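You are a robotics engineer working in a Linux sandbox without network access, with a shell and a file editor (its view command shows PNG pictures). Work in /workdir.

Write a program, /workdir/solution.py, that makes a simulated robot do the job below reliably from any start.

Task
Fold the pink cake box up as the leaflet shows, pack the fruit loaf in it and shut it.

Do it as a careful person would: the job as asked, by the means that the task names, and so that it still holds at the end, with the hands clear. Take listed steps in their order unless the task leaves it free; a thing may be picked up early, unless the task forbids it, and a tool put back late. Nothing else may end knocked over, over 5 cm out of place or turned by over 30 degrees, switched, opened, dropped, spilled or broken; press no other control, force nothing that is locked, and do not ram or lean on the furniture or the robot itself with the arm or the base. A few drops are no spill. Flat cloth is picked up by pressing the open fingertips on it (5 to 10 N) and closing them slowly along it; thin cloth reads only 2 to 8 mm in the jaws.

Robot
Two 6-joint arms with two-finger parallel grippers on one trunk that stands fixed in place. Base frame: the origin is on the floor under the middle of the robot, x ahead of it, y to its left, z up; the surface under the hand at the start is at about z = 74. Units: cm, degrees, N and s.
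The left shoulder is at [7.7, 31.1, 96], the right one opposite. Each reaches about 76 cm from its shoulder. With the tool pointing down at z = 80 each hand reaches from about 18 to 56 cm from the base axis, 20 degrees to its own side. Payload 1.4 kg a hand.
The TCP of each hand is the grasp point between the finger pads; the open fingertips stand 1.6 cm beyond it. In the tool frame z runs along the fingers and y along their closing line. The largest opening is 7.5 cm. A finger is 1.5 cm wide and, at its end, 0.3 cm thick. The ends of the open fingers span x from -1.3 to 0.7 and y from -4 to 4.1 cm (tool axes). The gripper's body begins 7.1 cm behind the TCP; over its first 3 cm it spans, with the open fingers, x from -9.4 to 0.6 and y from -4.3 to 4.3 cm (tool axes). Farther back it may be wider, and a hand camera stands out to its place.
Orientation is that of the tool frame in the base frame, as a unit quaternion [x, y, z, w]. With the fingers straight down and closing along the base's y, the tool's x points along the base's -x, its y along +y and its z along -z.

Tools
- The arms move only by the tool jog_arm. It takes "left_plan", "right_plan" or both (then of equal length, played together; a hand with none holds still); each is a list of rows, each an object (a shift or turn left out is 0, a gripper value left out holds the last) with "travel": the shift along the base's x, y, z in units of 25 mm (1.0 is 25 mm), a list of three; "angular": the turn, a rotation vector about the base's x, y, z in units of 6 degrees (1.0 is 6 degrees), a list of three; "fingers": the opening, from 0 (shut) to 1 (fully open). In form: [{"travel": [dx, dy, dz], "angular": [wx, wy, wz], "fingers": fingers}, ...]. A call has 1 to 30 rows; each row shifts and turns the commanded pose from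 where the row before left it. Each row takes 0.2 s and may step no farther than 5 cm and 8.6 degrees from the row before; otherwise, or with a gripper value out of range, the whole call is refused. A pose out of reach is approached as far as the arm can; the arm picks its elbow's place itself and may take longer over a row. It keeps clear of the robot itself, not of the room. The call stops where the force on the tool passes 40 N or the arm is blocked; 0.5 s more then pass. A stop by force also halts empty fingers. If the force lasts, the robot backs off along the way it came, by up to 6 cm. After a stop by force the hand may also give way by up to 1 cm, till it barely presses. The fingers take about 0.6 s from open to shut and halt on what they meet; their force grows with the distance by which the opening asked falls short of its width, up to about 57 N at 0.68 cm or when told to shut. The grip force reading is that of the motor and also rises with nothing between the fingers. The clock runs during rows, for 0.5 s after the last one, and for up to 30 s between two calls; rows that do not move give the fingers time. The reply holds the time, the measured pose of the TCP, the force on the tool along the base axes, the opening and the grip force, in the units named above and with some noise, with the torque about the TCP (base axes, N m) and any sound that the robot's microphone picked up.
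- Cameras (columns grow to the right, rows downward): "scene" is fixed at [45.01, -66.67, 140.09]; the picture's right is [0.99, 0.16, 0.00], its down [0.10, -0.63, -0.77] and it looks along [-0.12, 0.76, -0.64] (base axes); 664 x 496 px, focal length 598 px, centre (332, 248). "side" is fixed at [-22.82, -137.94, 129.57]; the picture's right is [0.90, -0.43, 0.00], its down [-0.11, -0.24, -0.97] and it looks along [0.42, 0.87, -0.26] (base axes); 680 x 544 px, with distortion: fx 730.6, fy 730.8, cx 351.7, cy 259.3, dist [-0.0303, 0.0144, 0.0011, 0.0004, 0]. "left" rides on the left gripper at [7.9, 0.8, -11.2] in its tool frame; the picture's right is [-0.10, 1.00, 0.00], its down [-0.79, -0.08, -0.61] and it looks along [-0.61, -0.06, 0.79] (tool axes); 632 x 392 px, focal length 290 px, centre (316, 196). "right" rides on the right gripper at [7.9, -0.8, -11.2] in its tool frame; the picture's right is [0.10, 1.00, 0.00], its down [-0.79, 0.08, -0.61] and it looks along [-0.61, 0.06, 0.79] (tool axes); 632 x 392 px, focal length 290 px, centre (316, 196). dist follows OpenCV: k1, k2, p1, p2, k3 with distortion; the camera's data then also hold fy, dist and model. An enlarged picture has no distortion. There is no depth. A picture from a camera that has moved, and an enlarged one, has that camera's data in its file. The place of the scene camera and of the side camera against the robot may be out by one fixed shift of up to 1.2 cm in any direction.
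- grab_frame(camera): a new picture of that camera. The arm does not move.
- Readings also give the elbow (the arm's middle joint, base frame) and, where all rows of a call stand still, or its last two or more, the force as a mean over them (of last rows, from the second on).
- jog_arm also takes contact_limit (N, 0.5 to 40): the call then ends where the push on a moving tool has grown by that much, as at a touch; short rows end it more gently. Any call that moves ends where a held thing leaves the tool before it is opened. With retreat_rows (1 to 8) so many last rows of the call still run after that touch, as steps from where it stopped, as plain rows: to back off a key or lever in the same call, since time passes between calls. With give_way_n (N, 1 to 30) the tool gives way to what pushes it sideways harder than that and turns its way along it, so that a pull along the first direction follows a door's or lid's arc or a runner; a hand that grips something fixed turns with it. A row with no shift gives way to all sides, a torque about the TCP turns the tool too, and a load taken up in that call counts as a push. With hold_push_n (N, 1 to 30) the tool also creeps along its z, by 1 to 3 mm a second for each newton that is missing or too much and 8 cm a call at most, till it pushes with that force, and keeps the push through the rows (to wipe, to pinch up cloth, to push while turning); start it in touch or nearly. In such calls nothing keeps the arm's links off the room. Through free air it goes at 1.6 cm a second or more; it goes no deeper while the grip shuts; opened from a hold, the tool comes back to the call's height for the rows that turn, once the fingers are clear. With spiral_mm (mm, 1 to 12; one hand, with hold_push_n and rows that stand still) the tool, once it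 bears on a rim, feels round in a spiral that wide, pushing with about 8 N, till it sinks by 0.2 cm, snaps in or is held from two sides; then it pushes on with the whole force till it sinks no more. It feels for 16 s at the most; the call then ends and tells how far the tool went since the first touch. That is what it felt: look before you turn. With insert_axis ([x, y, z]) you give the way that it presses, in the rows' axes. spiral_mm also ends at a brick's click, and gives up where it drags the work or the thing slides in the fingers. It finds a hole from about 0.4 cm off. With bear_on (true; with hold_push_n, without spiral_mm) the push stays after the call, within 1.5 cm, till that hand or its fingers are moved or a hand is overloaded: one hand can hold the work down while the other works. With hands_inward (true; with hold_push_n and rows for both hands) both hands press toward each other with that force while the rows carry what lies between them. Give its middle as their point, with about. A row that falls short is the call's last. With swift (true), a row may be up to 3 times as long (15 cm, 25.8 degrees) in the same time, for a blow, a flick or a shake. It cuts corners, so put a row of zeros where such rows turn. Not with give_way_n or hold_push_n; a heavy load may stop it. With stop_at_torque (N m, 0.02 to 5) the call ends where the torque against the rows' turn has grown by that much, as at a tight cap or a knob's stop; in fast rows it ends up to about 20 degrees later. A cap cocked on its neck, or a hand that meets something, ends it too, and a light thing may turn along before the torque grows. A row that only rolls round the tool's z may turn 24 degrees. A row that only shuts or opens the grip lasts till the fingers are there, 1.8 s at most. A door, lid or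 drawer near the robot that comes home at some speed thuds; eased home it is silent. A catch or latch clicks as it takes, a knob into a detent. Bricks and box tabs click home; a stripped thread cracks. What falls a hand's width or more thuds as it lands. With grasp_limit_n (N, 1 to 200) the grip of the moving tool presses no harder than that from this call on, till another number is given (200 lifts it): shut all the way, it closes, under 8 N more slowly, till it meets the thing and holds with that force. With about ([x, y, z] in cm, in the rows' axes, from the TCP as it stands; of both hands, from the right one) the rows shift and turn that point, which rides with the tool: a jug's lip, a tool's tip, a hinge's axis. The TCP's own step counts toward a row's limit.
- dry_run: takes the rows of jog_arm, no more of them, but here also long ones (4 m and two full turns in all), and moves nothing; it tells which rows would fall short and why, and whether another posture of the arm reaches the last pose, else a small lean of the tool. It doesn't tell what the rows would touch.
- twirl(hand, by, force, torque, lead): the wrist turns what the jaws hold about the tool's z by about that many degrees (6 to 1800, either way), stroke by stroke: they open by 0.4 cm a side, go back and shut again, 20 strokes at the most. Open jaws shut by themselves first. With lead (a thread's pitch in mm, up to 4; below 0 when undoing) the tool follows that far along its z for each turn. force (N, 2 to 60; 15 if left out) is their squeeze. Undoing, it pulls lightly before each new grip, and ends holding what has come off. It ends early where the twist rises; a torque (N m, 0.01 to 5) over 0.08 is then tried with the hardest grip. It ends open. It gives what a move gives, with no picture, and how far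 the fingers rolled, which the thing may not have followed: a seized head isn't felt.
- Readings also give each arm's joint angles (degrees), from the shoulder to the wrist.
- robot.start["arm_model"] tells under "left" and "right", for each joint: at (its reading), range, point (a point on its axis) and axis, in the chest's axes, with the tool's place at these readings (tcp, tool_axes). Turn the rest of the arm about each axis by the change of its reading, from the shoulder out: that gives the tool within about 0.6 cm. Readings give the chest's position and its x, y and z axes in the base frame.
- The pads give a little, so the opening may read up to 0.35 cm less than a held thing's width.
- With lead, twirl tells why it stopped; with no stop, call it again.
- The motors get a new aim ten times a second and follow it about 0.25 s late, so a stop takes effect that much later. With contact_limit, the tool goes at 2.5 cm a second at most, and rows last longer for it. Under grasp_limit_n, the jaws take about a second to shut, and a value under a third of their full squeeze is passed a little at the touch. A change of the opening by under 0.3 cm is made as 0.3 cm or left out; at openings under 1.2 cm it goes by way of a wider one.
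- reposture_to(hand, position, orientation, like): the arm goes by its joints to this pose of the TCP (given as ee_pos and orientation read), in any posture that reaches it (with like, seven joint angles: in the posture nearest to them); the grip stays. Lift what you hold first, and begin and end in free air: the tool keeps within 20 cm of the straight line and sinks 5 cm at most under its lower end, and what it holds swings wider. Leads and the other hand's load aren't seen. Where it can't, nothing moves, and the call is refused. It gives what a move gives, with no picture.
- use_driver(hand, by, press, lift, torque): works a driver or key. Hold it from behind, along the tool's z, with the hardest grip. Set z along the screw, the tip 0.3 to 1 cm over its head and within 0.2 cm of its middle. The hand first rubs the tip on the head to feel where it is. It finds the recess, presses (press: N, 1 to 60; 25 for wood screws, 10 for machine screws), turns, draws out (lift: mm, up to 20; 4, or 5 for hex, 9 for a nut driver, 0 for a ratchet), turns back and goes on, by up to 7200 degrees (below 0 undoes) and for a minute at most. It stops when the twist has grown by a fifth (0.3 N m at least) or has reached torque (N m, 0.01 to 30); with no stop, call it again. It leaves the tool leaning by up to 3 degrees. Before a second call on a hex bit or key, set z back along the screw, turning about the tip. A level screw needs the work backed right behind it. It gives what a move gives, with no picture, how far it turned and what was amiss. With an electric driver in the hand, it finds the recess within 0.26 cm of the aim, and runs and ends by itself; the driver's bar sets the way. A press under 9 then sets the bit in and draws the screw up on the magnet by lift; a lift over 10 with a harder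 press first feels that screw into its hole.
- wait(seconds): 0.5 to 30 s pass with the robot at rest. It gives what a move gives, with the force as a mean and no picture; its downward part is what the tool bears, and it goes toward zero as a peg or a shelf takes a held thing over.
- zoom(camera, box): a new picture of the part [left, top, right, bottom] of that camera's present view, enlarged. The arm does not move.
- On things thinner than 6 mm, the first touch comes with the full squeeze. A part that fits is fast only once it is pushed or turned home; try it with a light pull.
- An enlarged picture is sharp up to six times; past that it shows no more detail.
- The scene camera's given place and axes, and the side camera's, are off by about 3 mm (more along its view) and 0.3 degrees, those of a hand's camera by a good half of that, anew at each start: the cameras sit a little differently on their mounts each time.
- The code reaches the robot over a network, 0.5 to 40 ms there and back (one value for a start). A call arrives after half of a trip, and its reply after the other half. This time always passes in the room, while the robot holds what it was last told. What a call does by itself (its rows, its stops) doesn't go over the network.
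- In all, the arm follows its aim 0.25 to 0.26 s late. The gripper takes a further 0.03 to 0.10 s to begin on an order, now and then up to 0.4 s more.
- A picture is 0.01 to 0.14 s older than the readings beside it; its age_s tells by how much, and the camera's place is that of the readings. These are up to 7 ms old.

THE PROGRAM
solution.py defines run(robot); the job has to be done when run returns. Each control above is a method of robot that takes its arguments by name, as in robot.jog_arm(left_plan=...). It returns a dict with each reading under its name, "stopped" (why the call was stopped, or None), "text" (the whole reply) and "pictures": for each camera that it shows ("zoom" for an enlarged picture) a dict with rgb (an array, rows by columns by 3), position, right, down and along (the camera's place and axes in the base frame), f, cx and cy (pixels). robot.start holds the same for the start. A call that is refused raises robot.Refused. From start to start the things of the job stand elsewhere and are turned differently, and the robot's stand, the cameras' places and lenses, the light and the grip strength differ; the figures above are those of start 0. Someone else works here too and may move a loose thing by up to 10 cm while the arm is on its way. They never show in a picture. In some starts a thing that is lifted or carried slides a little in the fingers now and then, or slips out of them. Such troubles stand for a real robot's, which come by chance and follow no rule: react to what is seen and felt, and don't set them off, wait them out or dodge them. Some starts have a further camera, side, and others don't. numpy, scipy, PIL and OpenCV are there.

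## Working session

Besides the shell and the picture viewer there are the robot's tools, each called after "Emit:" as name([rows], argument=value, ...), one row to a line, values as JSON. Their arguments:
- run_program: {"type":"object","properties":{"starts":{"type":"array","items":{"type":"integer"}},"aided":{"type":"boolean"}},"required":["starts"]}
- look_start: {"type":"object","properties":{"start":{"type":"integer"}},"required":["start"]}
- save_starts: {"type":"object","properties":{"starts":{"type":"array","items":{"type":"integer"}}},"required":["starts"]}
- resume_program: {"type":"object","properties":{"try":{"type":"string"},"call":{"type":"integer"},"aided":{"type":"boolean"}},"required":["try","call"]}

Start 0 reads:
clock: 0.0
left_ee_pos: [34.3, 50.55, 95.39]
left_orientation: [-0.008, 1.0, 0.013, 0.009]
left_force: [-0.6, -0.2, 0.1]
left_torque: [0.04, -0.04, 0.0]
left_width: 7.49
left_gripper_force: 0.0
left_joint angles: [-31.9, 24.0, 0.0, 81.2, 73.2, 90.8, -30.9]
left_elbow: [16.78, 36.69, 120.09]
right_ee_pos: [33.49, -21.0, 98.92]
right_orientation: [-0.006, 1.0, 0.004, 0.003]
right_force: [1.0, -1.1, -0.2]
right_torque: [0.0, 0.02, 0.02]
right_width: 7.49
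right_gripper_force: 0.1
right_joint angles: [15.7, 12.6, 0.0, 88.4, 78.5, 89.8, 15.1]
right_elbow: [13.5, -27.9, 121.8]
chest position: [0.01, -0.01, 95.99]
chest axes: [[1.0, -0.0004, 0.0], [0.0004, 1.0, 0.0], [0.0, 0.0, 1.0]]
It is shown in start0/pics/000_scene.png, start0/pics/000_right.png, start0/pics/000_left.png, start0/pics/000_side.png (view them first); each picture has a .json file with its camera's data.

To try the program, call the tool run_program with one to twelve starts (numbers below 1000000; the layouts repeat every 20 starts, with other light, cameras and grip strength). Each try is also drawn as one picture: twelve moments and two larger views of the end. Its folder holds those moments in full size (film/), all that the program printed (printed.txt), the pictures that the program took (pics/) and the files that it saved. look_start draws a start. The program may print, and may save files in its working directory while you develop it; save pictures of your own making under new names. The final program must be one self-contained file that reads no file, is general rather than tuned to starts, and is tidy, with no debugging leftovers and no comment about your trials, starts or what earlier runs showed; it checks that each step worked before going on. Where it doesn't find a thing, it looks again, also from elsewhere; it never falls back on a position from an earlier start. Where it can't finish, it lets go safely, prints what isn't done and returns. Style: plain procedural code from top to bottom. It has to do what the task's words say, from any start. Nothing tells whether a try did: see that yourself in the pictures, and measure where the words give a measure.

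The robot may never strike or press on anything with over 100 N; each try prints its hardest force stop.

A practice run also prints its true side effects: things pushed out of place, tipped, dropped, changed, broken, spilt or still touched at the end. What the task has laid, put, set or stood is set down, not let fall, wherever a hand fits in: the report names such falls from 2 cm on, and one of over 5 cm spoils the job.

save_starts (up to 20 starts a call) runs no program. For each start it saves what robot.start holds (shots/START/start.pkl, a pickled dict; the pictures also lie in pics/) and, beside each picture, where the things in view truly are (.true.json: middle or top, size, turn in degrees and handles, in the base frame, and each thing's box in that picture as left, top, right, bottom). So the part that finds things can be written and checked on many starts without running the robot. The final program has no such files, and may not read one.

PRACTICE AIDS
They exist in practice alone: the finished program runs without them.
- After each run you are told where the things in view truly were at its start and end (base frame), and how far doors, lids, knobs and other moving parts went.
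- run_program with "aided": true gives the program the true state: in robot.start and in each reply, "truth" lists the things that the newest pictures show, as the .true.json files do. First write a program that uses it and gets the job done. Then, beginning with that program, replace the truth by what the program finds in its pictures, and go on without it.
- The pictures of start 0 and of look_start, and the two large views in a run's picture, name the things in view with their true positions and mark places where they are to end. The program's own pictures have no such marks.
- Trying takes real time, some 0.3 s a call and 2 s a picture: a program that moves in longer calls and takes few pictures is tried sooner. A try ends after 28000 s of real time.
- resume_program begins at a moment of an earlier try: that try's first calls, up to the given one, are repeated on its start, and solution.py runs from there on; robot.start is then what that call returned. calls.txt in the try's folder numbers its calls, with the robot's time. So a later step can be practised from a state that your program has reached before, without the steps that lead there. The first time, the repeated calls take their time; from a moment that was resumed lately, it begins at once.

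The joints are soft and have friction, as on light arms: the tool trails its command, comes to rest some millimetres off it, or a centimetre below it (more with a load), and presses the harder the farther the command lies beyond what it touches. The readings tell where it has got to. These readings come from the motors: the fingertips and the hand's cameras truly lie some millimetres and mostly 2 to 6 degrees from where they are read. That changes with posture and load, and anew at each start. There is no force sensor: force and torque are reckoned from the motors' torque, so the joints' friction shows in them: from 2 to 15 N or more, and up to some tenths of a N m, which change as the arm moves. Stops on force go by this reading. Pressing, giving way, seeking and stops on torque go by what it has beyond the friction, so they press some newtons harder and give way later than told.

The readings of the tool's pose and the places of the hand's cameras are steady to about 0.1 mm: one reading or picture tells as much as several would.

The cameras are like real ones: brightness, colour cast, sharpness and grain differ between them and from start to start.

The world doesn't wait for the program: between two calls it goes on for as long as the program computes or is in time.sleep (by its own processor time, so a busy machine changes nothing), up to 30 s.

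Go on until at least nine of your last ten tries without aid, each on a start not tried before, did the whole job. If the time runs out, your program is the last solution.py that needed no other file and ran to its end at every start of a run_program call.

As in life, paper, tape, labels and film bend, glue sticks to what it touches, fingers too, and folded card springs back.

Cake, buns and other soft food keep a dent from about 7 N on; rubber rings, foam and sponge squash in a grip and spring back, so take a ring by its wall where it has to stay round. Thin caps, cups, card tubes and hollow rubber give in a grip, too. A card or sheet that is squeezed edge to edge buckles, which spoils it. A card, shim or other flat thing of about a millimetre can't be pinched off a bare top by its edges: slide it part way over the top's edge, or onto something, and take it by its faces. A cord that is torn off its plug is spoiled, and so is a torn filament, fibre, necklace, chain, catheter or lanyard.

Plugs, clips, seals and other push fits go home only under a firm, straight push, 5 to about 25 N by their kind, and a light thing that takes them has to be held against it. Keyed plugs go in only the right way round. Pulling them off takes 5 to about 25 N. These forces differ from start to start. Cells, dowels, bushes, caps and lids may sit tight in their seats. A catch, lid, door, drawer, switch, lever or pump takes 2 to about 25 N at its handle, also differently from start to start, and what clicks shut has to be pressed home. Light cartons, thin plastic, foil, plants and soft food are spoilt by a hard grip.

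```bash
cd /workdir; ls -laR . | head -50; cat start0/pics/*.json; nproc; free -g; python3 -V
```

```text
.:
total 16
drwxr-xr-x  4 agent agent 4096 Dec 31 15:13 .
drwxr-xr-x 22 root  root  4096 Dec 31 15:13 ..
drwxr-xr-x  2 agent agent 4096 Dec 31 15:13 pics
drwxr-xr-x  3 agent agent 4096 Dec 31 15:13 start0

./pics:
total 8
drwxr-xr-x 2 agent agent 4096 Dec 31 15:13 .
drwxr-xr-x 4 agent agent 4096 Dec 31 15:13 ..

./start0:
total 12
drwxr-xr-x 3 agent agent 4096 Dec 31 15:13 .
drwxr-xr-x 4 agent agent 4096 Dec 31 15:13 ..
drwxr-xr-x 2 agent agent 4096 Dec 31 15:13 pics

./start0/pics:
total 1708
drwxr-xr-x 2 agent agent   4096 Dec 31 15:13 .
drwxr-xr-x 3 agent agent   4096 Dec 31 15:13 ..
-rw-r--r-- 1 agent agent    194 Jan  1  1970 000_left.json
-rw-r--r-- 1 agent agent 355116 Jan  1  1970 000_left.png
-rw-r--r-- 1 agent agent    195 Jan  1  1970 000_right.json
-rw-r--r-- 1 agent agent 420828 Jan  1  1970 000_right.png
-rw-r--r-- 1 agent agent    195 Jan  1  1970 000_scene.json
-rw-r--r-- 1 agent agent 473628 Jan  1  1970 000_scene.png
-rw-r--r-- 1 agent agent    277 Jan  1  1970 000_side.json
-rw-r--r-- 1 agent agent 468137 Jan  1  1970 000_side.png
{"position": [26.17, 50.9, 106.56], "right": [0.0801, 0.9965, 0.0275], "down": [0.7781, -0.0798, 0.623], "along": [0.623, -0.0284, -0.7817], "f": 289.5, "cx": 316.0, "cy": 196.0, "age_s": 0.066}{"position": [25.56, -21.93, 109.96], "right": [-0.1096, 0.9939, 0.005], "down": [0.7825, 0.0831, 0.617], "along": [0.6128, 0.0716, -0.7869], "f": 289.5, "cx": 316.0, "cy": 196.0, "age_s": 0.074}{"position": [45.01, -66.67, 140.09], "right": [0.9868, 0.162, 0.0], "down": [0.1032, -0.6284, -0.7711], "along": [-0.1249, 0.7609, -0.6368], "f": 597.7, "cx": 332.0, "cy": 248.0, "age_s": 0.094}{"position": [-22.82, -137.94, 129.57], "right":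 [0.9005, -0.4349, 0.0], "down": [-0.1137, -0.2355, -0.9652], "along": [0.4198, 0.8691, -0.2615], "f": 730.6, "cx": 351.7, "cy": 259.3, "fy": 730.8, "dist": [-0.0303, 0.0144, 0.0011, 0.0004, 0], "model": "radial", "age_s": 0.102}2
               total        used        free      shared  buff/cache   available
Mem:               3           0           3           0           0           3
Swap:              0           0           0
Python 3.13.15
```

View /workdir/start0/pics/000_scene.png

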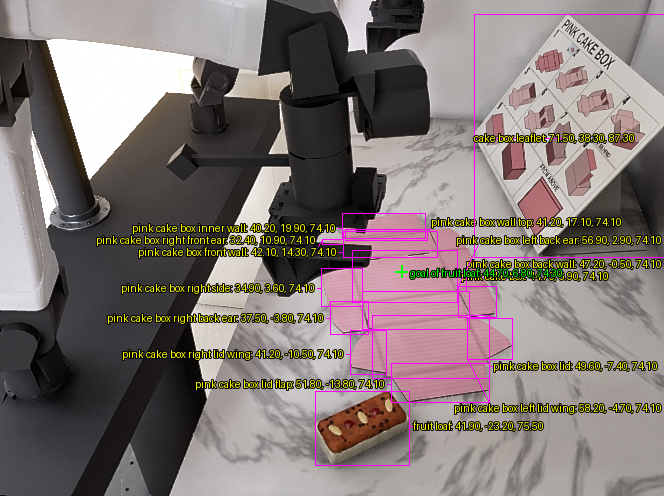

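View /workdir/start0/pics/000_right.png

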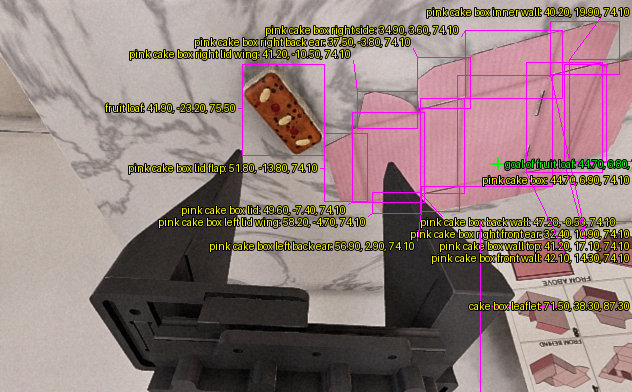

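View /workdir/start0/pics/000_left.png

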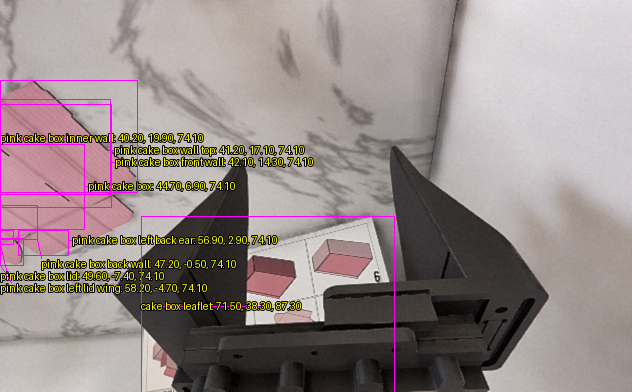

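View /workdir/start0/pics/000_side.png

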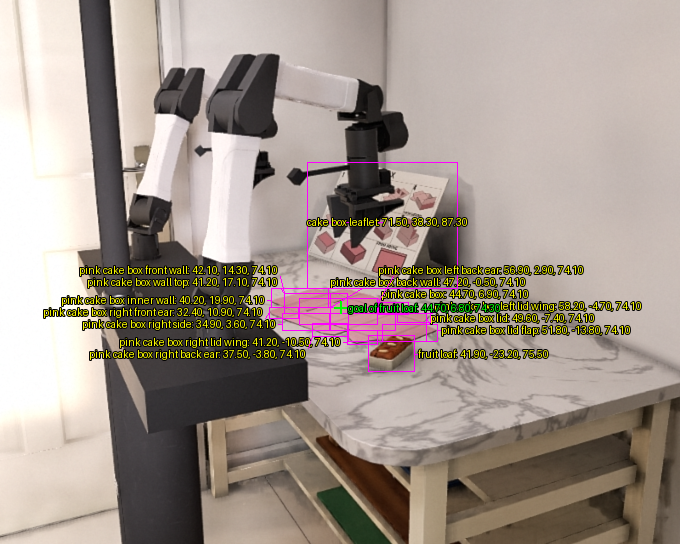

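Emit:
save_starts(starts=[0,1,2,3,4,5,6,7,8,9,10,11,12,13,14,15,16,17,18,19])

```text
shots/0: start.pkl, pics/000_scene.true.json, pics/000_right.true.json, pics/000_left.true.json, pics/000_side.true.json
shots/1: start.pkl, pics/000_scene.true.json, pics/000_right.true.json, pics/000_left.true.json, pics/000_side.true.json
shots/2: start.pkl, pics/000_scene.true.json, pics/000_right.true.json, pics/000_left.true.json, pics/000_side.true.json
shots/3: start.pkl, pics/000_scene.true.json, pics/000_right.true.json, pics/000_left.true.json, pics/000_side.true.json
shots/4: start.pkl, pics/000_scene.true.json, pics/000_right.true.json, pics/000_left.true.json, pics/000_side.true.json
shots/5: start.pkl, pics/000_scene.true.json, pics/000_right.true.json, pics/000_left.true.json, pics/000_side.true.json
shots/6: start.pkl, pics/000_scene.true.json, pics/000_right.true.json, pics/000_left.true.json, pics/000_side.true.json
shots/7: start.pkl, pics/000_scene.true.json, pics/000_right.true.json, pics/000_left.true.json, pics/000_side.true.json
shots/8: start.pkl, pics/000_scene.true.json, pics/000_right.true.json, pics/000_left.true.json, pics/000_side.true.json
shots/9: start.pkl, pics/000_scene.true.json, pics/000_right.true.json, pics/000_left.true.json, pics/000_side.true.json
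shots/10: start.pkl, pics/000_scene.true.json, pics/000_right.true.json, pics/000_left.true.json, pics/000_side.true.json
shots/11: start.pkl, pics/000_scene.true.json, pics/000_right.true.json, pics/000_left.true.json, pics/000_side.true.json
shots/12: start.pkl, pics/000_scene.true.json, pics/000_right.true.json, pics/000_left.true.json, pics/000_side.true.json
shots/13: start.pkl, pics/000_scene.true.json, pics/000_right.true.json, pics/000_left.true.json, pics/000_side.true.json
shots/14: start.pkl, pics/000_scene.true.json, pics/000_right.true.json, pics/000_left.true.json, pics/000_side.true.json
shots/15: start.pkl, pics/000_scene.true.json, pics/000_right.true.json, pics/000_left.true.json, pics/000_side.true.json
shots/16: start.pkl, pics/000_scene.true.json, pics/000_right.true.json, pics/000_left.true.json, pics/000_side.true.json
shots/17: start.pkl, pics/000_scene.true.json, pics/000_right.true.json, pics/000_left.true.json, pics/000_side.true.json
shots/18: start.pkl, pics/000_scene.true.json, pics/000_right.true.json, pics/000_left.true.json, pics/000_side.true.json
shots/19: start.pkl, pics/000_scene.true.json, pics/000_right.true.json, pics/000_left.true.json, pics/000_side.true.json
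```

```bash
cd /workdir; ls shots/0 shots/0/pics; cat shots/0/pics/000_scene.true.json; echo; python3 -c "
import pickle
d=pickle.load(open('shots/0/start.pkl','rb'))
for k,v in d.items():
    if k=='pictures':
        for c,p in v.items(): print(c,{a:(b if a!='rgb' else b.shape) for a,b in p.items()})
    else: print(k,':',v)
"; pip list 2>/dev/null
```

```text
shots/0:
pics
start.pkl

shots/0/pics:
000_left.json
000_left.png
000_left.true.json
000_right.json
000_right.png
000_right.true.json
000_scene.json
000_scene.png
000_scene.true.json
000_side.json
000_side.png
000_side.true.json
{"time_s": 0.0, "things": [{"name": "pink cake box", "centre": [44.7, 6.9, 74.1], "size": [15.3, 10.3, 0.3], "yaw": -161.0, "tilt": 0, "foot_top_z": [74.0, 74.3], "box": [352, 250, 457, 302]}, {"name": "fruit loaf", "centre": [41.9, -23.2, 75.5], "size": [11.0, 5.1, 3.0], "yaw": -143.0, "tilt": 0, "foot_top_z": [74.0, 77.0], "box": [315, 391, 409, 465]}, {"name": "pink cake box inside", "top": [44.7, 6.8, 74.3], "size": [12.6, 6.6], "yaw": -161.0}, {"name": "pink cake box right lid wing", "centre": [41.2, -10.5, 74.1], "handles": [[39.8, -12.4, 74.1]], "moves": "turns", "axis": [-0.33, 0.95, 0.0], "pivot": [42.8, -9.7, 74.1], "now": 0.0, "shut_open": [90.0, 0.0], "box": [350, 330, 386, 374]}, {"name": "pink cake box right back ear", "centre": [37.5, -3.8, 74.1], "handles": [[38.6, -5.8, 74.1]], "moves": "turns", "axis": [-0.95, -0.33, 0.0], "pivot": [36.4, -1.0, 74.1], "now": 0.0, "shut_open": [90.0, 0.0], "box": [330, 301, 368, 334]}, {"name": "pink cake box lid flap", "centre": [51.8, -13.8, 74.1], "handles": [[52.3, -15.3, 74.1]], "moves": "turns", "axis": [-0.95, -0.33, 0.0], "pivot": [51.1, -11.8, 74.1], "now": -0.0, "shut_open": [90.0, 0.0], "box": [391, 363, 489, 402]}, {"name":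 "pink cake box lid", "centre": [49.6, -7.4, 74.1], "moves": "turns", "axis": [-0.95, -0.33, 0.0], "pivot": [48.1, -3.0, 74.1], "now": -0.0, "shut_open": [90.0, 0.0], "box": [372, 315, 489, 378]}, {"name": "pink cake box right side", "centre": [34.9, 3.6, 74.1], "moves": "turns", "axis": [-0.33, 0.95, 0.0], "pivot": [37.5, 4.4, 74.1], "now": -0.0, "shut_open": [90.0, 0.0], "box": [321, 268, 362, 306]}, {"name": "pink cake box back wall", "centre": [47.2, -0.5, 74.1], "moves": "turns", "axis": [-0.95, -0.33, 0.0], "pivot": [46.4, 2.0, 74.1], "now": -0.0, "shut_open": [90.0, 0.0], "box": [362, 291, 469, 329]}, {"name": "pink cake box inner wall", "centre": [40.2, 19.9, 74.1], "handles": [[39.6, 21.6, 74.1]], "moves": "turns", "axis": [0.95, 0.33, 0.0], "pivot": [41.1, 17.4, 74.1], "now": 0.0, "shut_open": [90.0, 0.0], "box": [342, 213, 425, 238]}, {"name": "pink cake box left lid wing", "centre": [58.2, -4.7, 74.1], "handles": [[60.4, -5.3, 74.1]], "moves": "turns", "axis": [0.33, -0.95, 0.0], "pivot": [56.4, -5.1, 74.1], "now": 0.0, "shut_open": [90.0, 0.0], "box": [467, 318, 512, 359]}, {"name": "pink cake box right front ear", "centre": [32.4, 10.9, 74.1], "handles": [[32.1, 13.2, 74.1]], "moves": "turns", "axis": [0.95, 0.33, 0.0], "pivot": [33.3, 8.1, 74.1], "now": -0.0, "shut_open": [90.0, 0.0], "box": [322, 239, 343, 244]}, {"name": "pink cake box wall top", "centre": [41.2, 17.1, 74.1], "moves": "turns", "axis": [0.95, 0.33, 0.0], "pivot": [41.3, 16.8, 74.1], "now": -0.0, "shut_open": [90.0, 0.0], "box": [345, 229, 427, 240]}, {"name": "cake box leaflet", "centre": [71.5, 38.3, 87.3], "size": [42.0, 19.3, 26.5], "yaw": -76.0, "tilt": 0, "foot_top_z": [74.0, 100.5], "box": [474, 14, 664, 257]}, {"name": "pink cake box left back ear", "centre": [56.9, 2.9, 74.1], "handles":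 [[56.7, 0.4, 74.1]], "moves": "turns", "axis": [-0.95, -0.33, 0.0], "pivot": [56.1, 5.7, 74.1], "now": 0.0, "shut_open": [90.0, 0.0], "box": [458, 286, 496, 317]}, {"name": "pink cake box front wall", "centre": [42.1, 14.3, 74.1], "moves": "turns", "axis": [0.95, 0.33, 0.0], "pivot": [43.0, 11.8, 74.1], "now": -0.0, "shut_open": [90.0, 0.0], "box": [343, 231, 437, 257]}]}
stopped : None
text : clock: 0.0
left_ee_pos: [34.3, 50.55, 95.39]
left_orientation: [-0.008, 1.0, 0.013, 0.009]
left_force: [-0.6, -0.2, 0.1]
left_torque: [0.04, -0.04, 0.0]
left_width: 7.49
left_gripper_force: 0.0
left_joint angles: [-31.9, 24.0, 0.0, 81.2, 73.2, 90.8, -30.9]
left_elbow: [16.78, 36.69, 120.09]
right_ee_pos: [33.49, -21.0, 98.92]
right_orientation: [-0.006, 1.0, 0.004, 0.003]
right_force: [1.0, -1.1, -0.2]
right_torque: [0.0, 0.02, 0.02]
right_width: 7.49
right_gripper_force: 0.1
right_joint angles: [15.7, 12.6, 0.0, 88.4, 78.5, 89.8, 15.1]
right_elbow: [13.5, -27.9, 121.8]
chest position: [0.01, -0.01, 95.99]
chest axes: [[1.0, -0.0004, 0.0], [0.0004, 1.0, 0.0], [0.0, 0.0, 1.0]]
clock : 0.0
left_ee_pos : [34.3, 50.55, 95.39]
left_orientation : [-0.008, 1.0, 0.013, 0.009]
left_force : [-0.6, -0.2, 0.1]
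left_torque : [0.04, -0.04, 0.0]
left_width : 7.49
left_gripper_force : 0.0
left_joint angles : [-31.9, 24.0, 0.0, 81.2, 73.2, 90.8, -30.9]
left_elbow : [16.78, 36.69, 120.09]
right_ee_pos : [33.49, -21.0, 98.92]
right_orientation : [-0.006, 1.0, 0.004, 0.003]
right_force : [1.0, -1.1, -0.2]
right_torque : [0.0, 0.02, 0.02]
right_width : 7.49
right_gripper_force : 0.1
right_joint angles : [15.7, 12.6, 0.0, 88.4, 78.5, 89.8, 15.1]
right_elbow : [13.5, -27.9, 121.8]
chest position : [0.01, -0.01, 95.99]
chest axes : [[1.0, -0.0004, 0.0], [0.0004, 1.0, 0.0], [0.0, 0.0, 1.0]]
scene {'position': array([ 45.01, -66.67, 140.09]), 'right': array([0.9868, 0.162 , 0.    ]), 'down': array([ 0.1032, -0.6284, -0.7711]), 'along': array([-0.1249,  0.7609, -0.6368]), 'f': 597.7, 'cx': 332.0, 'cy': 248.0, 'age_s': 0.094, 'rgb': (496, 664, 3)}
right {'position': array([ 25.56, -21.93, 109.96]), 'right': array([-0.1096,  0.9939,  0.005 ]), 'down': array([0.7825, 0.0831, 0.617 ]), 'along': array([ 0.6128,  0.0716, -0.7869]), 'f': 289.5, 'cx': 316.0, 'cy': 196.0, 'age_s': 0.074, 'rgb': (392, 632, 3)}
left {'position': array([ 26.17,  50.9 , 106.56]), 'right': array([0.0801, 0.9965, 0.0275]), 'down': array([ 0.7781, -0.0798,  0.623 ]), 'along': array([ 0.623 , -0.0284, -0.7817]), 'f': 289.5, 'cx': 316.0, 'cy': 196.0, 'age_s': 0.066, 'rgb': (392, 632, 3)}
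side {'position': array([ -22.82, -137.94,  129.57]), 'right': array([ 0.9005, -0.4349,  0.    ]), 'down': array([-0.1137, -0.2355, -0.9652]), 'along': array([ 0.4198,  0.8691, -0.2615]), 'f': 730.6, 'cx': 351.7, 'cy': 259.3, 'fy': 730.8, 'dist': array([-0.0303,  0.0144,  0.0011,  0.0004,  0.    ]), 'model': 'radial', 'age_s': 0.102, 'rgb': (544, 680, 3)}
arm_model : {'left': {'at': [-31.92, 24.0, 0.0, 81.17, 73.15, 90.78, -30.94], 'range': [[-148.0, 173.0], [-88.0, 118.0], [0.0, 0.0], [2.0, 175.0], [-88.0, 88.0], [2.0, 178.0], [-118.0, 118.0]], 'point': [[6.0, 30.0, -4.09], [7.7, 31.06, 0.0], [7.7, 31.06, 0.0], [16.81, 36.73, 24.12], [38.22, 50.06, 23.5], [41.75, 52.27, 16.22], [38.46, 50.28, 12.57]], 'axis': [[0.0, 0.0, -1.0], [-0.5287, 0.8488, 0.0], [0.0, 0.0, 0.0], [-0.5287, 0.8488, 0.0], [-0.5287, 0.8488, 0.0], [0.8484, 0.5285, 0.0292], [-0.0176, -0.027, 0.9995]], 'slides': [False, False, False, False, False, False, False], 'tcp': [34.29, 50.56, -0.6], 'tool_axes': [[-0.9997, -0.017, -0.018], [-0.0174, 0.9995, 0.0267], [0.0176, 0.027, -0.9995]]}, 'right': {'at': [15.73, 12.62, 0.0, 88.38, 78.55, 89.75, 15.05], 'range': [[-148.0, 173.0], [-88.0, 118.0], [0.0, 0.0], [2.0, 175.0], [-88.0, 88.0], [2.0, 178.0], [-118.0, 118.0]], 'point': [[6.0, -30.0, -4.09], [7.92, -29.46, 0.0], [7.92, -29.46, 0.0], [13.48, -27.89, 25.76], [37.73, -21.06, 26.98], [41.59, -19.98, 19.61], [37.81, -21.03, 16.05]], 'axis': [[0.0, 0.0, 1.0], [-0.2711, 0.9626, 0.0], [0.0, 0.0, 0.0], [-0.2711, 0.9626, 0.0], [-0.2711, 0.9626, 0.0], [-0.9625, -0.2711, -0.0079], [0.0064, 0.0063, -1.0]], 'slides': [False, False, False, False, False, False, False], 'tcp': [33.49, -21.0, 2.92], 'tool_axes': [[-0.9999, -0.0118, -0.0065], [-0.0119, 0.9999, 0.0062], [0.0064, 0.0063, -1.0]]}}
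```

```bash
cd /workdir; mkdir -p tools v; cat > tools/mont.py <<'E'
import sys,glob
from PIL import Image,ImageDraw
def mont(files,out,cols=4,scale=1.0,labels=None):
    ims=[Image.open(f).convert('RGB') if isinstance(f,str) else Image.fromarray(f) for f in files]
    w=int(max(i.width for i in ims)*scale);h=int(max(i.height for i in ims)*scale)
    rows=(len(ims)+cols-1)//cols
    M=Image.new('RGB',(w*cols,h*rows))
    for k,i in enumerate(ims):
        i=i.resize((int(i.width*scale),int(i.height*scale)),Image.LANCZOS)
        d=ImageDraw.Draw(i); t=labels[k] if labels else (files[k][-24:] if isinstance(files[k],str) else str(k))
        d.rectangle([0,0,6*len(t)+4,12],fill=(0,0,0)); d.text((2,0),t,fill=(255,255,0))
        M.paste(i,((k%cols)*w,(k//cols)*h))
    M.save(out)
if __name__=='__main__':
    mont(sys.argv[4:],sys.argv[1],int(sys.argv[2]),float(sys.argv[3]))
E
python3 tools/mont.py v/a.png 5 0.6 $(for i in $(seq 0 19); do echo shots/$i/pics/000_scene.png; done)
python3 - <<'E'
import json,pickle,glob
for s in range(20):
    T={}
    for f in glob.glob(f'shots/{s}/pics/*.true.json'):
        for t in json.load(open(f))['things']: T[t['name']]=t
    d=pickle.load(open(f'shots/{s}/start.pkl','rb'))
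    b=T['pink cake box'];l=T['fruit loaf'];f=T['cake box leaflet']
    print(s,b['centre'],b['size'],b['yaw'],'| loaf',l['centre'],l['size'],l['yaw'],'| leaf',f['centre'],f['yaw'],'|',d['left_ee_pos'],d['right_ee_pos'],d['pictures']['scene']['position'],len(T))
print(sorted(T))
E
python3 -c "import mujoco" ; python3 -c "import matplotlib"; python3 -c "import cv2,scipy,numpy;print(cv2.__version__,scipy.__version__,numpy.__version__)"
```

```text
0 [44.7, 6.9, 74.1] [15.3, 10.3, 0.3] -161.0 | loaf [41.9, -23.2, 75.5] [11.0, 5.1, 3.0] -143.0 | leaf [71.5, 38.3, 87.3] -76.0 | [34.3, 50.55, 95.39] [33.49, -21.0, 98.92] [ 45.01 -66.67 140.09] 16
4.12.0 1.16.1 2.3.5Traceback (most recent call last):
  File "<stdin>", line 7, in <module>
KeyError: 'cake box leaflet'
Traceback (most recent call last):
  File "<string>", line 1, in <module>
    import matplotlib
ModuleNotFoundError: No module named 'matplotlib'
```

View /workdir/v/a.png

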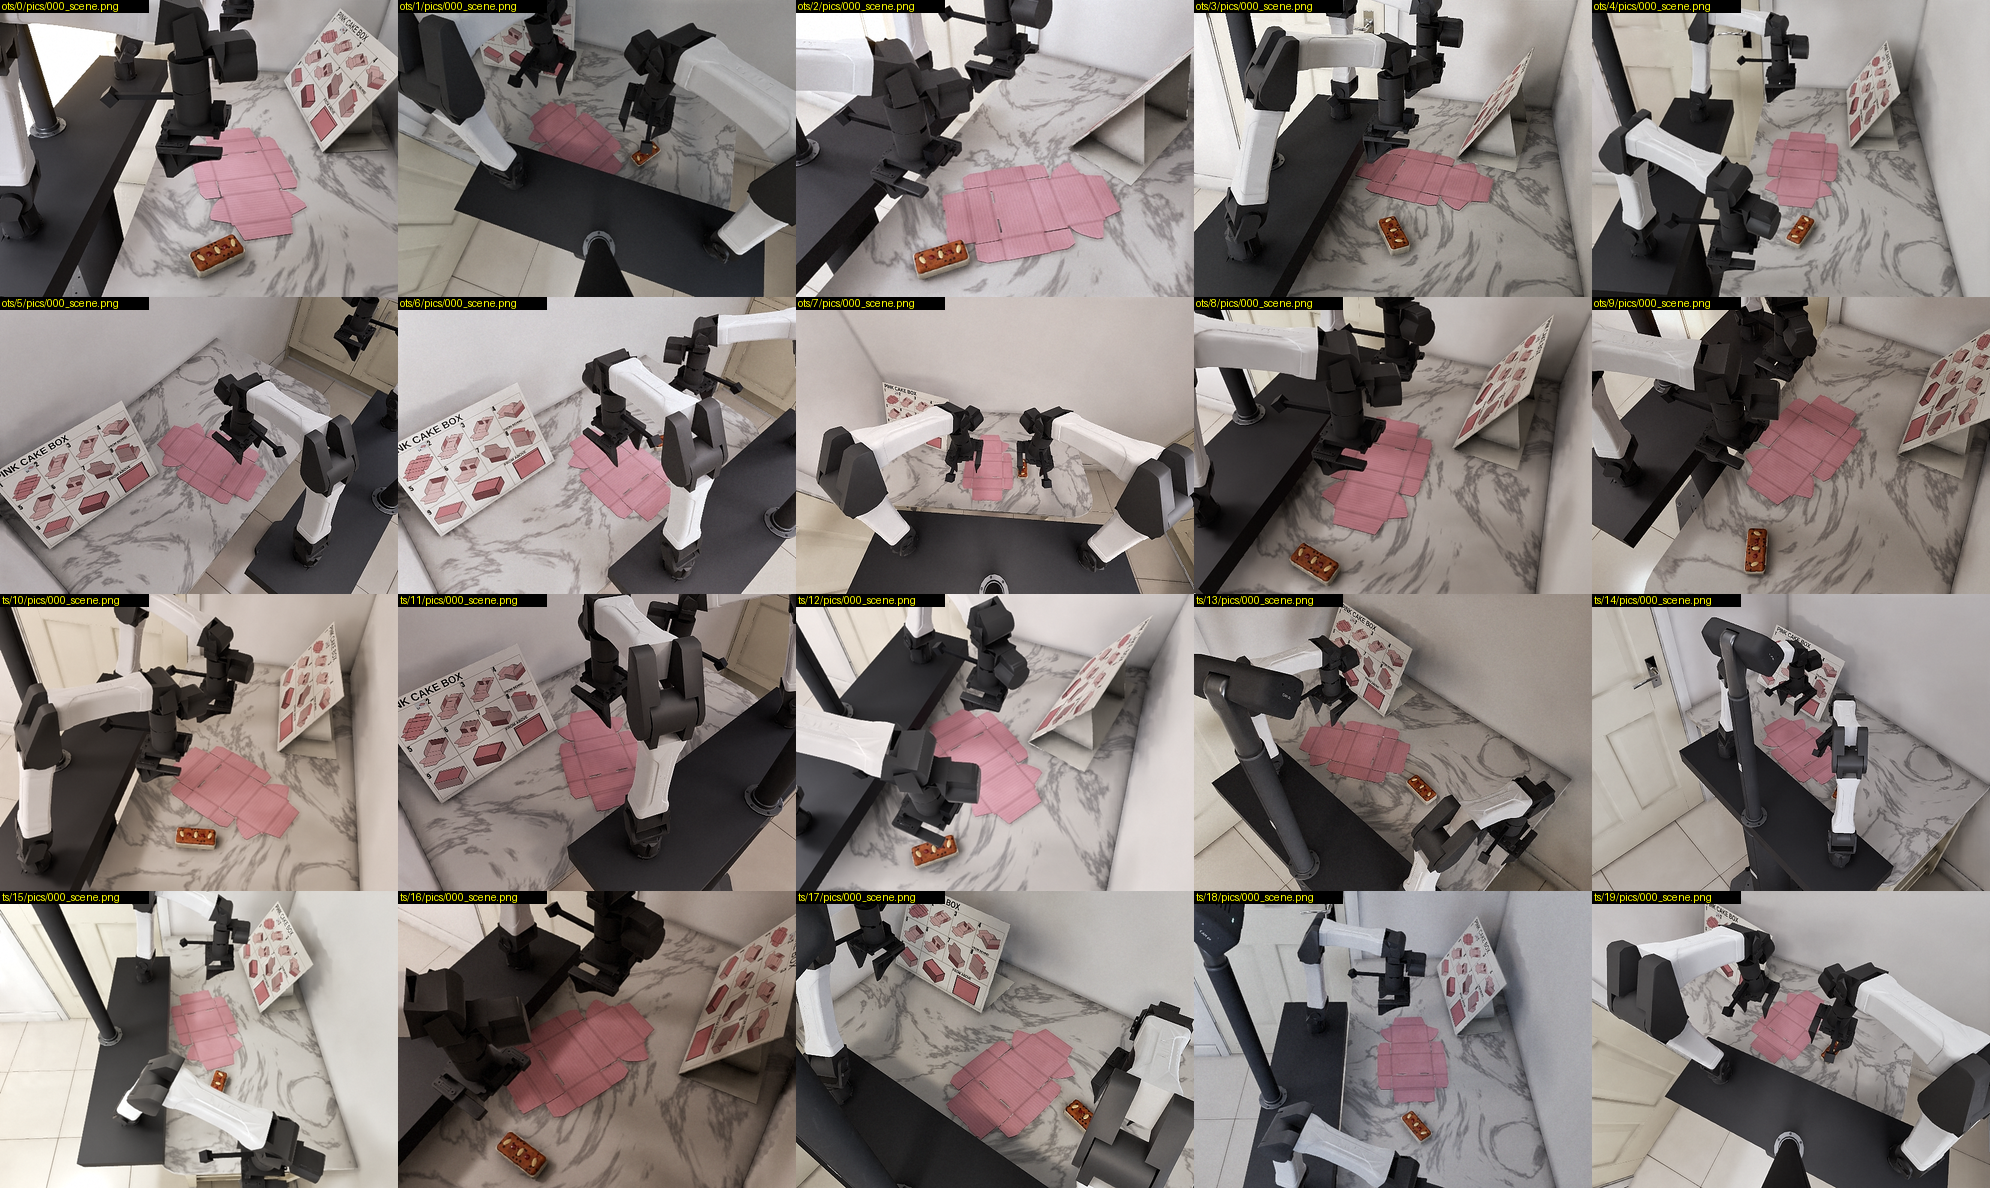

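```bash
cd /workdir; python3 - <<'E'
import json,pickle,glob
for s in range(20):
    T={}
    for f in glob.glob(f'shots/{s}/pics/*.true.json'):
        for t in json.load(open(f))['things']: T[t['name']]=t
    d=pickle.load(open(f'shots/{s}/start.pkl','rb'))
    N={'centre':None,'size':None,'yaw':None}
    b=T.get('pink cake box',N);l=T.get('fruit loaf',N);f=T.get('cake box leaflet',N)
    print(s,b['centre'],b['size'],b['yaw'],'| loaf',l['centre'],l['size'],l['yaw'],'| leaf',f['centre'],f['yaw'],'|',d['left_ee_pos'],d['right_ee_pos'],d['pictures']['scene']['position'],d['pictures']['scene']['f'],len(T),'side' in d['pictures'])
E
cat > solution.py <<'E'
def run(robot):
    r=robot.zoom(camera='scene',box=[0,150,300,420])
    r=robot.zoom(camera='scene',box=[0,200,140,320])
    r=robot.zoom(camera='scene',box=[110,160,250,290])
    r=robot.zoom(camera='scene',box=[0,290,150,410])
    r=robot.zoom(camera='scene',box=[120,250,280,380])
    print(r['text']); print({k:v for k,v in r['pictures']['zoom'].items() if k!='rgb'}, r['pictures']['zoom']['rgb'].shape)
E
python3 -c "import mujoco;print(mujoco.__version__)"; python3 -m pip list 2>/dev/null; which gcc g++ cc
```

```text
0 [44.7, 6.9, 74.1] [15.3, 10.3, 0.3] -161.0 | loaf [41.9, -23.2, 75.5] [11.0, 5.1, 3.0] -143.0 | leaf [71.5, 38.3, 87.3] -76.0 | [34.3, 50.55, 95.39] [33.49, -21.0, 98.92] [ 45.01 -66.67 140.09] 597.7 16 True
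1 [25.1, 16.9, 74.1] [15.3, 10.3, 0.3] -28.0 | loaf [30.1, -7.5, 75.5] [11.0, 5.1, 3.0] -37.0 | leaf None None | [32.84, 27.85, 97.37] [27.19, -1.91, 97.62] [  1.05   1.78 146.83] 331.0 16 True
2 [42.2, 16.2, 74.1] [15.3, 10.3, 0.3] -52.0 | loaf [34.4, -3.3, 75.5] [11.0, 5.1, 3.0] -133.0 | leaf None None | [30.45, 25.4, 101.78] [27.28, -1.52, 95.14] [ 63.35 -34.88 148.21] 647.0 16 True
3 [32.2, 19.6, 74.1] [15.3, 10.3, 0.3] -97.0 | loaf [32.7, -8.4, 75.5] [11.0, 5.1, 3.0] 124.0 | leaf None None | [29.36, 26.57, 99.77] [27.05, -3.91, 98.11] [ 50.38 -82.12 151.72] 681.4 16 True
4 [46.2, 22.1, 74.1] [15.3, 10.3, 0.3] 177.0 | loaf [47.2, -13.1, 75.5] [11.0, 5.1, 3.0] -115.0 | leaf None None | [33.79, 26.67, 100.15] [29.6, -40.14, 98.43] [ 51.01 -94.42 176.78] 681.4 16 True
5 [46.1, 16.9, 74.1] [15.3, 10.3, 0.3] -83.0 | loaf [52.4, -9.3, 75.5] [11.0, 5.1, 3.0] -76.0 | leaf None None | [34.32, 19.97, 97.21] [28.66, -42.5, 97.68] [ 13.03  67.18 175.04] 528.5 16 True
6 [38.0, 15.2, 74.1] [15.3, 10.3, 0.3] -89.0 | loaf [38.8, -6.1, 75.5] [11.0, 5.1, 3.0] -116.0 | leaf None None | [31.42, 24.15, 100.67] [32.23, -8.09, 95.24] [ -0.76  62.14 164.63] 525.9 16 True
7 [41.9, 6.2, 74.1] [15.3, 10.3, 0.3] -88.0 | loaf [43.1, -11.9, 75.5] [11.0, 5.1, 3.0] 178.0 | leaf None None | [30.59, 13.23, 95.15] [30.95, -12.17, 95.2] [  3.4    0.55 148.71] 255.4 16 True
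8 [31.9, 8.3, 74.1] [15.3, 10.3, 0.3] -175.0 | loaf [30.1, -27.4, 75.5] [11.0, 5.1, 3.0] 171.0 | leaf None None | [30.36, 14.7, 97.25] [30.55, -13.45, 98.08] [ 58.5  -53.58 152.52] 592.4 16 True
9 [38.6, 9.2, 74.1] [15.3, 10.3, 0.3] 171.0 | loaf [41.7, -29.3, 75.5] [11.0, 5.1, 3.0] -64.0 | leaf None None | [26.39, 7.1, 99.06] [28.16, -17.97, 99.89] [ 62.09 -49.27 164.43] 592.2 16 True
10 [42.2, 12.1, 74.1] [15.3, 10.3, 0.3] -116.0 | loaf [39.1, -9.3, 75.5] [11.0, 5.1, 3.0] -171.0 | leaf None None | [33.81, 20.91, 95.12] [26.8, -6.13, 99.67] [ 52.66 -67.05 174.65] 681.4 16 True
11 [35.8, 15.4, 74.1] [15.3, 10.3, 0.3] -114.0 | loaf [37.1, -12.5, 75.5] [11.0, 5.1, 3.0] -129.0 | leaf None None | [27.79, 18.47, 102.11] [31.49, -9.03, 95.22] [-10.43  57.46 153.12] 533.0 16 True
12 [33.1, 9.8, 74.1] [15.3, 10.3, 0.3] -123.0 | loaf [35.7, -21.8, 75.5] [11.0, 5.1, 3.0] -139.0 | leaf None None | [31.46, 11.71, 95.14] [34.3, -19.69, 95.08] [ 58.45 -40.15 161.38] 565.2 16 True
13 [40.8, 23.2, 74.1] [15.3, 10.3, 0.3] 28.0 | loaf [42.0, -4.2, 75.5] [11.0, 5.1, 3.0] -97.0 | leaf None None | [29.1, 27.25, 100.11] [30.51, -37.42, 94.85] [-19.28 -48.08 198.79] 681.4 16 True
14 [36.1, 15.7, 74.1] [15.3, 10.3, 0.3] -2.0 | loaf [31.9, -8.1, 75.5] [11.0, 5.1, 3.0] 22.0 | leaf None None | [32.05, 23.42, 97.68] [26.91, -4.95, 95.18] [-45.03 -65.86 205.65] 681.4 16 True
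15 [30.6, 15.3, 74.1] [15.3, 10.3, 0.3] -166.0 | loaf [34.6, -16.1, 75.5] [11.0, 5.1, 3.0] -110.0 | leaf None None | [32.03, 23.61, 95.11] [36.98, -46.01, 95.21] [ 25.95 -57.5  169.94] 454.1 16 True
16 [28.7, 17.2, 74.1] [15.3, 10.3, 0.3] -23.0 | loaf [34.6, -8.3, 75.5] [11.0, 5.1, 3.0] -3.0 | leaf None None | [31.14, 24.69, 99.35] [26.79, -6.02, 97.85] [ 61.35 -21.23 159.67] 645.6 16 True
17 [37.4, 1.9, 74.1] [15.3, 10.3, 0.3] -100.0 | loaf [40.1, -21.6, 75.5] [11.0, 5.1, 3.0] -105.0 | leaf [65.9, 44.6, 87.3] -92.0 | [35.52, 48.08, 95.38] [34.95, -26.69, 94.94] [ -7.47 -25.55 162.13] 590.3 16 True
18 [41.0, 21.3, 74.1] [15.3, 10.3, 0.3] 1.0 | loaf [41.2, -5.2, 75.5] [11.0, 5.1, 3.0] 126.0 | leaf None None | [29.81, 26.36, 101.33] [30.22, -38.21, 94.96] [ 33.04 -71.08 198.12] 681.4 16 True
19 [37.2, 20.6, 74.1] [15.3, 10.3, 0.3] -104.0 | loaf [34.6, -2.6, 75.5] [11.0, 5.1, 3.0] 161.0 | leaf None None | [28.35, 27.93, 94.96] [26.91, 1.16, 95.34] [  1.49   2.69 147.38] 298.1 16 True
3.10.0which: no gcc in (/usr/local/sbin:/usr/local/bin:/usr/sbin:/usr/bin:/sbin:/bin)
which: no g++ in (/usr/local/sbin:/usr/local/bin:/usr/sbin:/usr/bin:/sbin:/bin)
which: no cc in (/usr/local/sbin:/usr/local/bin:/usr/sbin:/usr/bin:/sbin:/bin)
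```

Emit:
run_program(starts=[6], aided=true)

```text
start 6: the program ran to its end; ended at 0 s after 5 calls; force stops 0; side effects: none; picture: runs/002_start6/film.png
truly, at the start (base frame, cm): pink cake box middle [38.0, 15.2, 74.1], turned -89.0 degrees; fruit loaf middle [38.8, -6.1, 75.5], turned -116.0 degrees; pink cake box inside top [38.1, 15.2, 74.3], turned -89.0 degrees; pink cake box right front ear middle [30.5, 4.7, 74.1], turned to -0.0 degrees (shut 90.0, open 0.0); pink cake box right side middle [38.2, 4.9, 74.1], turned to -0.0 degrees (shut 90.0, open 0.0); pink cake box left front ear middle [30.0, 25.3, 74.1], turned to -0.0 degrees (shut 90.0, open 0.0); pink cake box left side middle [37.7, 25.5, 74.1], turned to -0.0 degrees (shut 90.0, open 0.0); pink cake box front wall middle [30.2, 15.0, 74.1], turned to -0.0 degrees (shut 90.0, open 0.0); pink cake box wall top middle [27.2, 14.9, 74.1], turned to -0.0 degrees (shut 90.0, open 0.0); pink cake box right back ear middle [46.0, 5.1, 74.1], turned to 0.0 degrees (shut 90.0, open 0.0); pink cake box inner wall middle [24.2, 14.9, 74.1], turned to -0.0 degrees (shut 90.0, open 0.0); pink cake box left back ear middle [45.5, 25.7, 74.1], turned to 0.0 degrees (shut 90.0, open 0.0); pink cake box back wall middle [45.8, 15.4, 74.1], turned to -0.0 degrees (shut 90.0, open 0.0); pink cake box right lid wing middle [53.6, 6.6, 74.1], turned to 0.0 degrees (shut 90.0, open 0.0); pink cake box left lid wing middle [53.1, 24.6, 74.1], turned to 0.0 degrees (shut 90.0, open 0.0); pink cake box lid middle [53.1, 15.6, 74.1], turned to -0.0 degrees (shut 90.0, open 0.0)
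truly, at the end (base frame, cm): pink cake box middle [38.0, 15.2, 74.1], turned -89.0 degrees; fruit loaf middle [38.8, -6.1, 75.5], turned -116.0 degrees; pink cake box inside top [38.1, 15.2, 74.3], turned -89.0 degrees; pink cake box right front ear middle [30.5, 4.7, 74.1], turned to -0.0 degrees (shut 90.0, open 0.0); pink cake box right side middle [38.2, 4.9, 74.1], turned to -0.0 degrees (shut 90.0, open 0.0); pink cake box left front ear middle [30.0, 25.3, 74.1], turned to -0.0 degrees (shut 90.0, open 0.0); pink cake box left side middle [37.7, 25.5, 74.1], turned to -0.0 degrees (shut 90.0, open 0.0); pink cake box front wall middle [30.2, 15.0, 74.1], turned to -0.0 degrees (shut 90.0, open 0.0); pink cake box wall top middle [27.2, 14.9, 74.1], turned to -0.0 degrees (shut 90.0, open 0.0); pink cake box right back ear middle [46.0, 5.1, 74.1], turned to 0.0 degrees (shut 90.0, open 0.0); pink cake box inner wall middle [24.2, 14.9, 74.1], turned to -0.0 degrees (shut 90.0, open 0.0); pink cake box left back ear middle [45.5, 25.7, 74.1], turned to 0.0 degrees (shut 90.0, open 0.0); pink cake box back wall middle [45.8, 15.4, 74.1], turned to -0.0 degrees (shut 90.0, open 0.0); pink cake box right lid wing middle [53.6, 6.6, 74.1], turned to 0.0 degrees (shut 90.0, open 0.0); pink cake box left lid wing middle [53.1, 24.6, 74.1], turned to 0.0 degrees (shut 90.0, open 0.0); pink cake box lid middle [53.1, 15.6, 74.1], turned to -0.0 degrees (shut 90.0, open 0.0)
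truly, parts that move: pink cake box right front ear turns from 90 (shut) to 0 (open) degrees: -0 at the start, -0 to -0 on the way, -0 at the end; pink cake box right side turns from 90 (shut) to 0 (open) degrees: -0 at the start, -0 to -0 on the way, -0 at the end; pink cake box left front ear turns from 90 (shut) to 0 (open) degrees: -0 at the start, -0 to -0 on the way, -0 at the end; pink cake box left side turns from 90 (shut) to 0 (open) degrees: -0 at the start, -0 to -0 on the way, -0 at the end; pink cake box front wall turns from 90 (shut) to 0 (open) degrees: -0 at the start, -0 to -0 on the way, -0 at the end; pink cake box wall top turns from 90 (shut) to 0 (open) degrees: -0 at the start, -0 to -0 on the way, -0 at the end; pink cake box right back ear turns from 90 (shut) to 0 (open) degrees: 0 at the start, 0 to 0 on the way, 0 at the end; pink cake box inner wall turns from 90 (shut) to 0 (open) degrees: -0 at the start, -0 to -0 on the way, -0 at the end
3.82 times; it has an f, cx and cy of its own
{'position': array([ -0.76,  62.14, 164.63]), 'right': array([-0.6477, -0.7619,  0.    ]), 'down': array([-0.5925,  0.5037, -0.6286]), 'along': array([ 0.479 , -0.4072, -0.7777]), 'f': 2006.6, 'cx': 835.6, 'cy': -7.6, 'age_s': 0.039} (496, 664, 3)
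```

```bash
cd /workdir; ls -R runs/002_start6; cat runs/002_start6/calls.txt; python3 tools/mont.py v/a.png 2 1.3 runs/002_start6/pics/00[2-5]*.png
```

```text
runs/002_start6:
calls.txt
film
film.png
pics
printed.txt
solution.py

runs/002_start6/film:
00_0s.png
01_0s.png
02_0s.png
03_0s.png
04_0s.png
05_0s.png
06_0s.png
07_0s.png
08_0s.png
09_0s.png
10_0s.png
11_0s.png

runs/002_start6/pics:
000_left.json
000_left.png
000_right.json
000_right.png
000_scene.json
000_scene.png
000_side.json
000_side.png
001_zoom.json
001_zoom.png
002_zoom.json
002_zoom.png
003_zoom.json
003_zoom.png
004_zoom.json
004_zoom.png
005_zoom.json
005_zoom.png
1 0.1 s zoom
2 0.1 s zoom
3 0.1 s zoom
4 0.1 s zoom
5 0.1 s zoom
```

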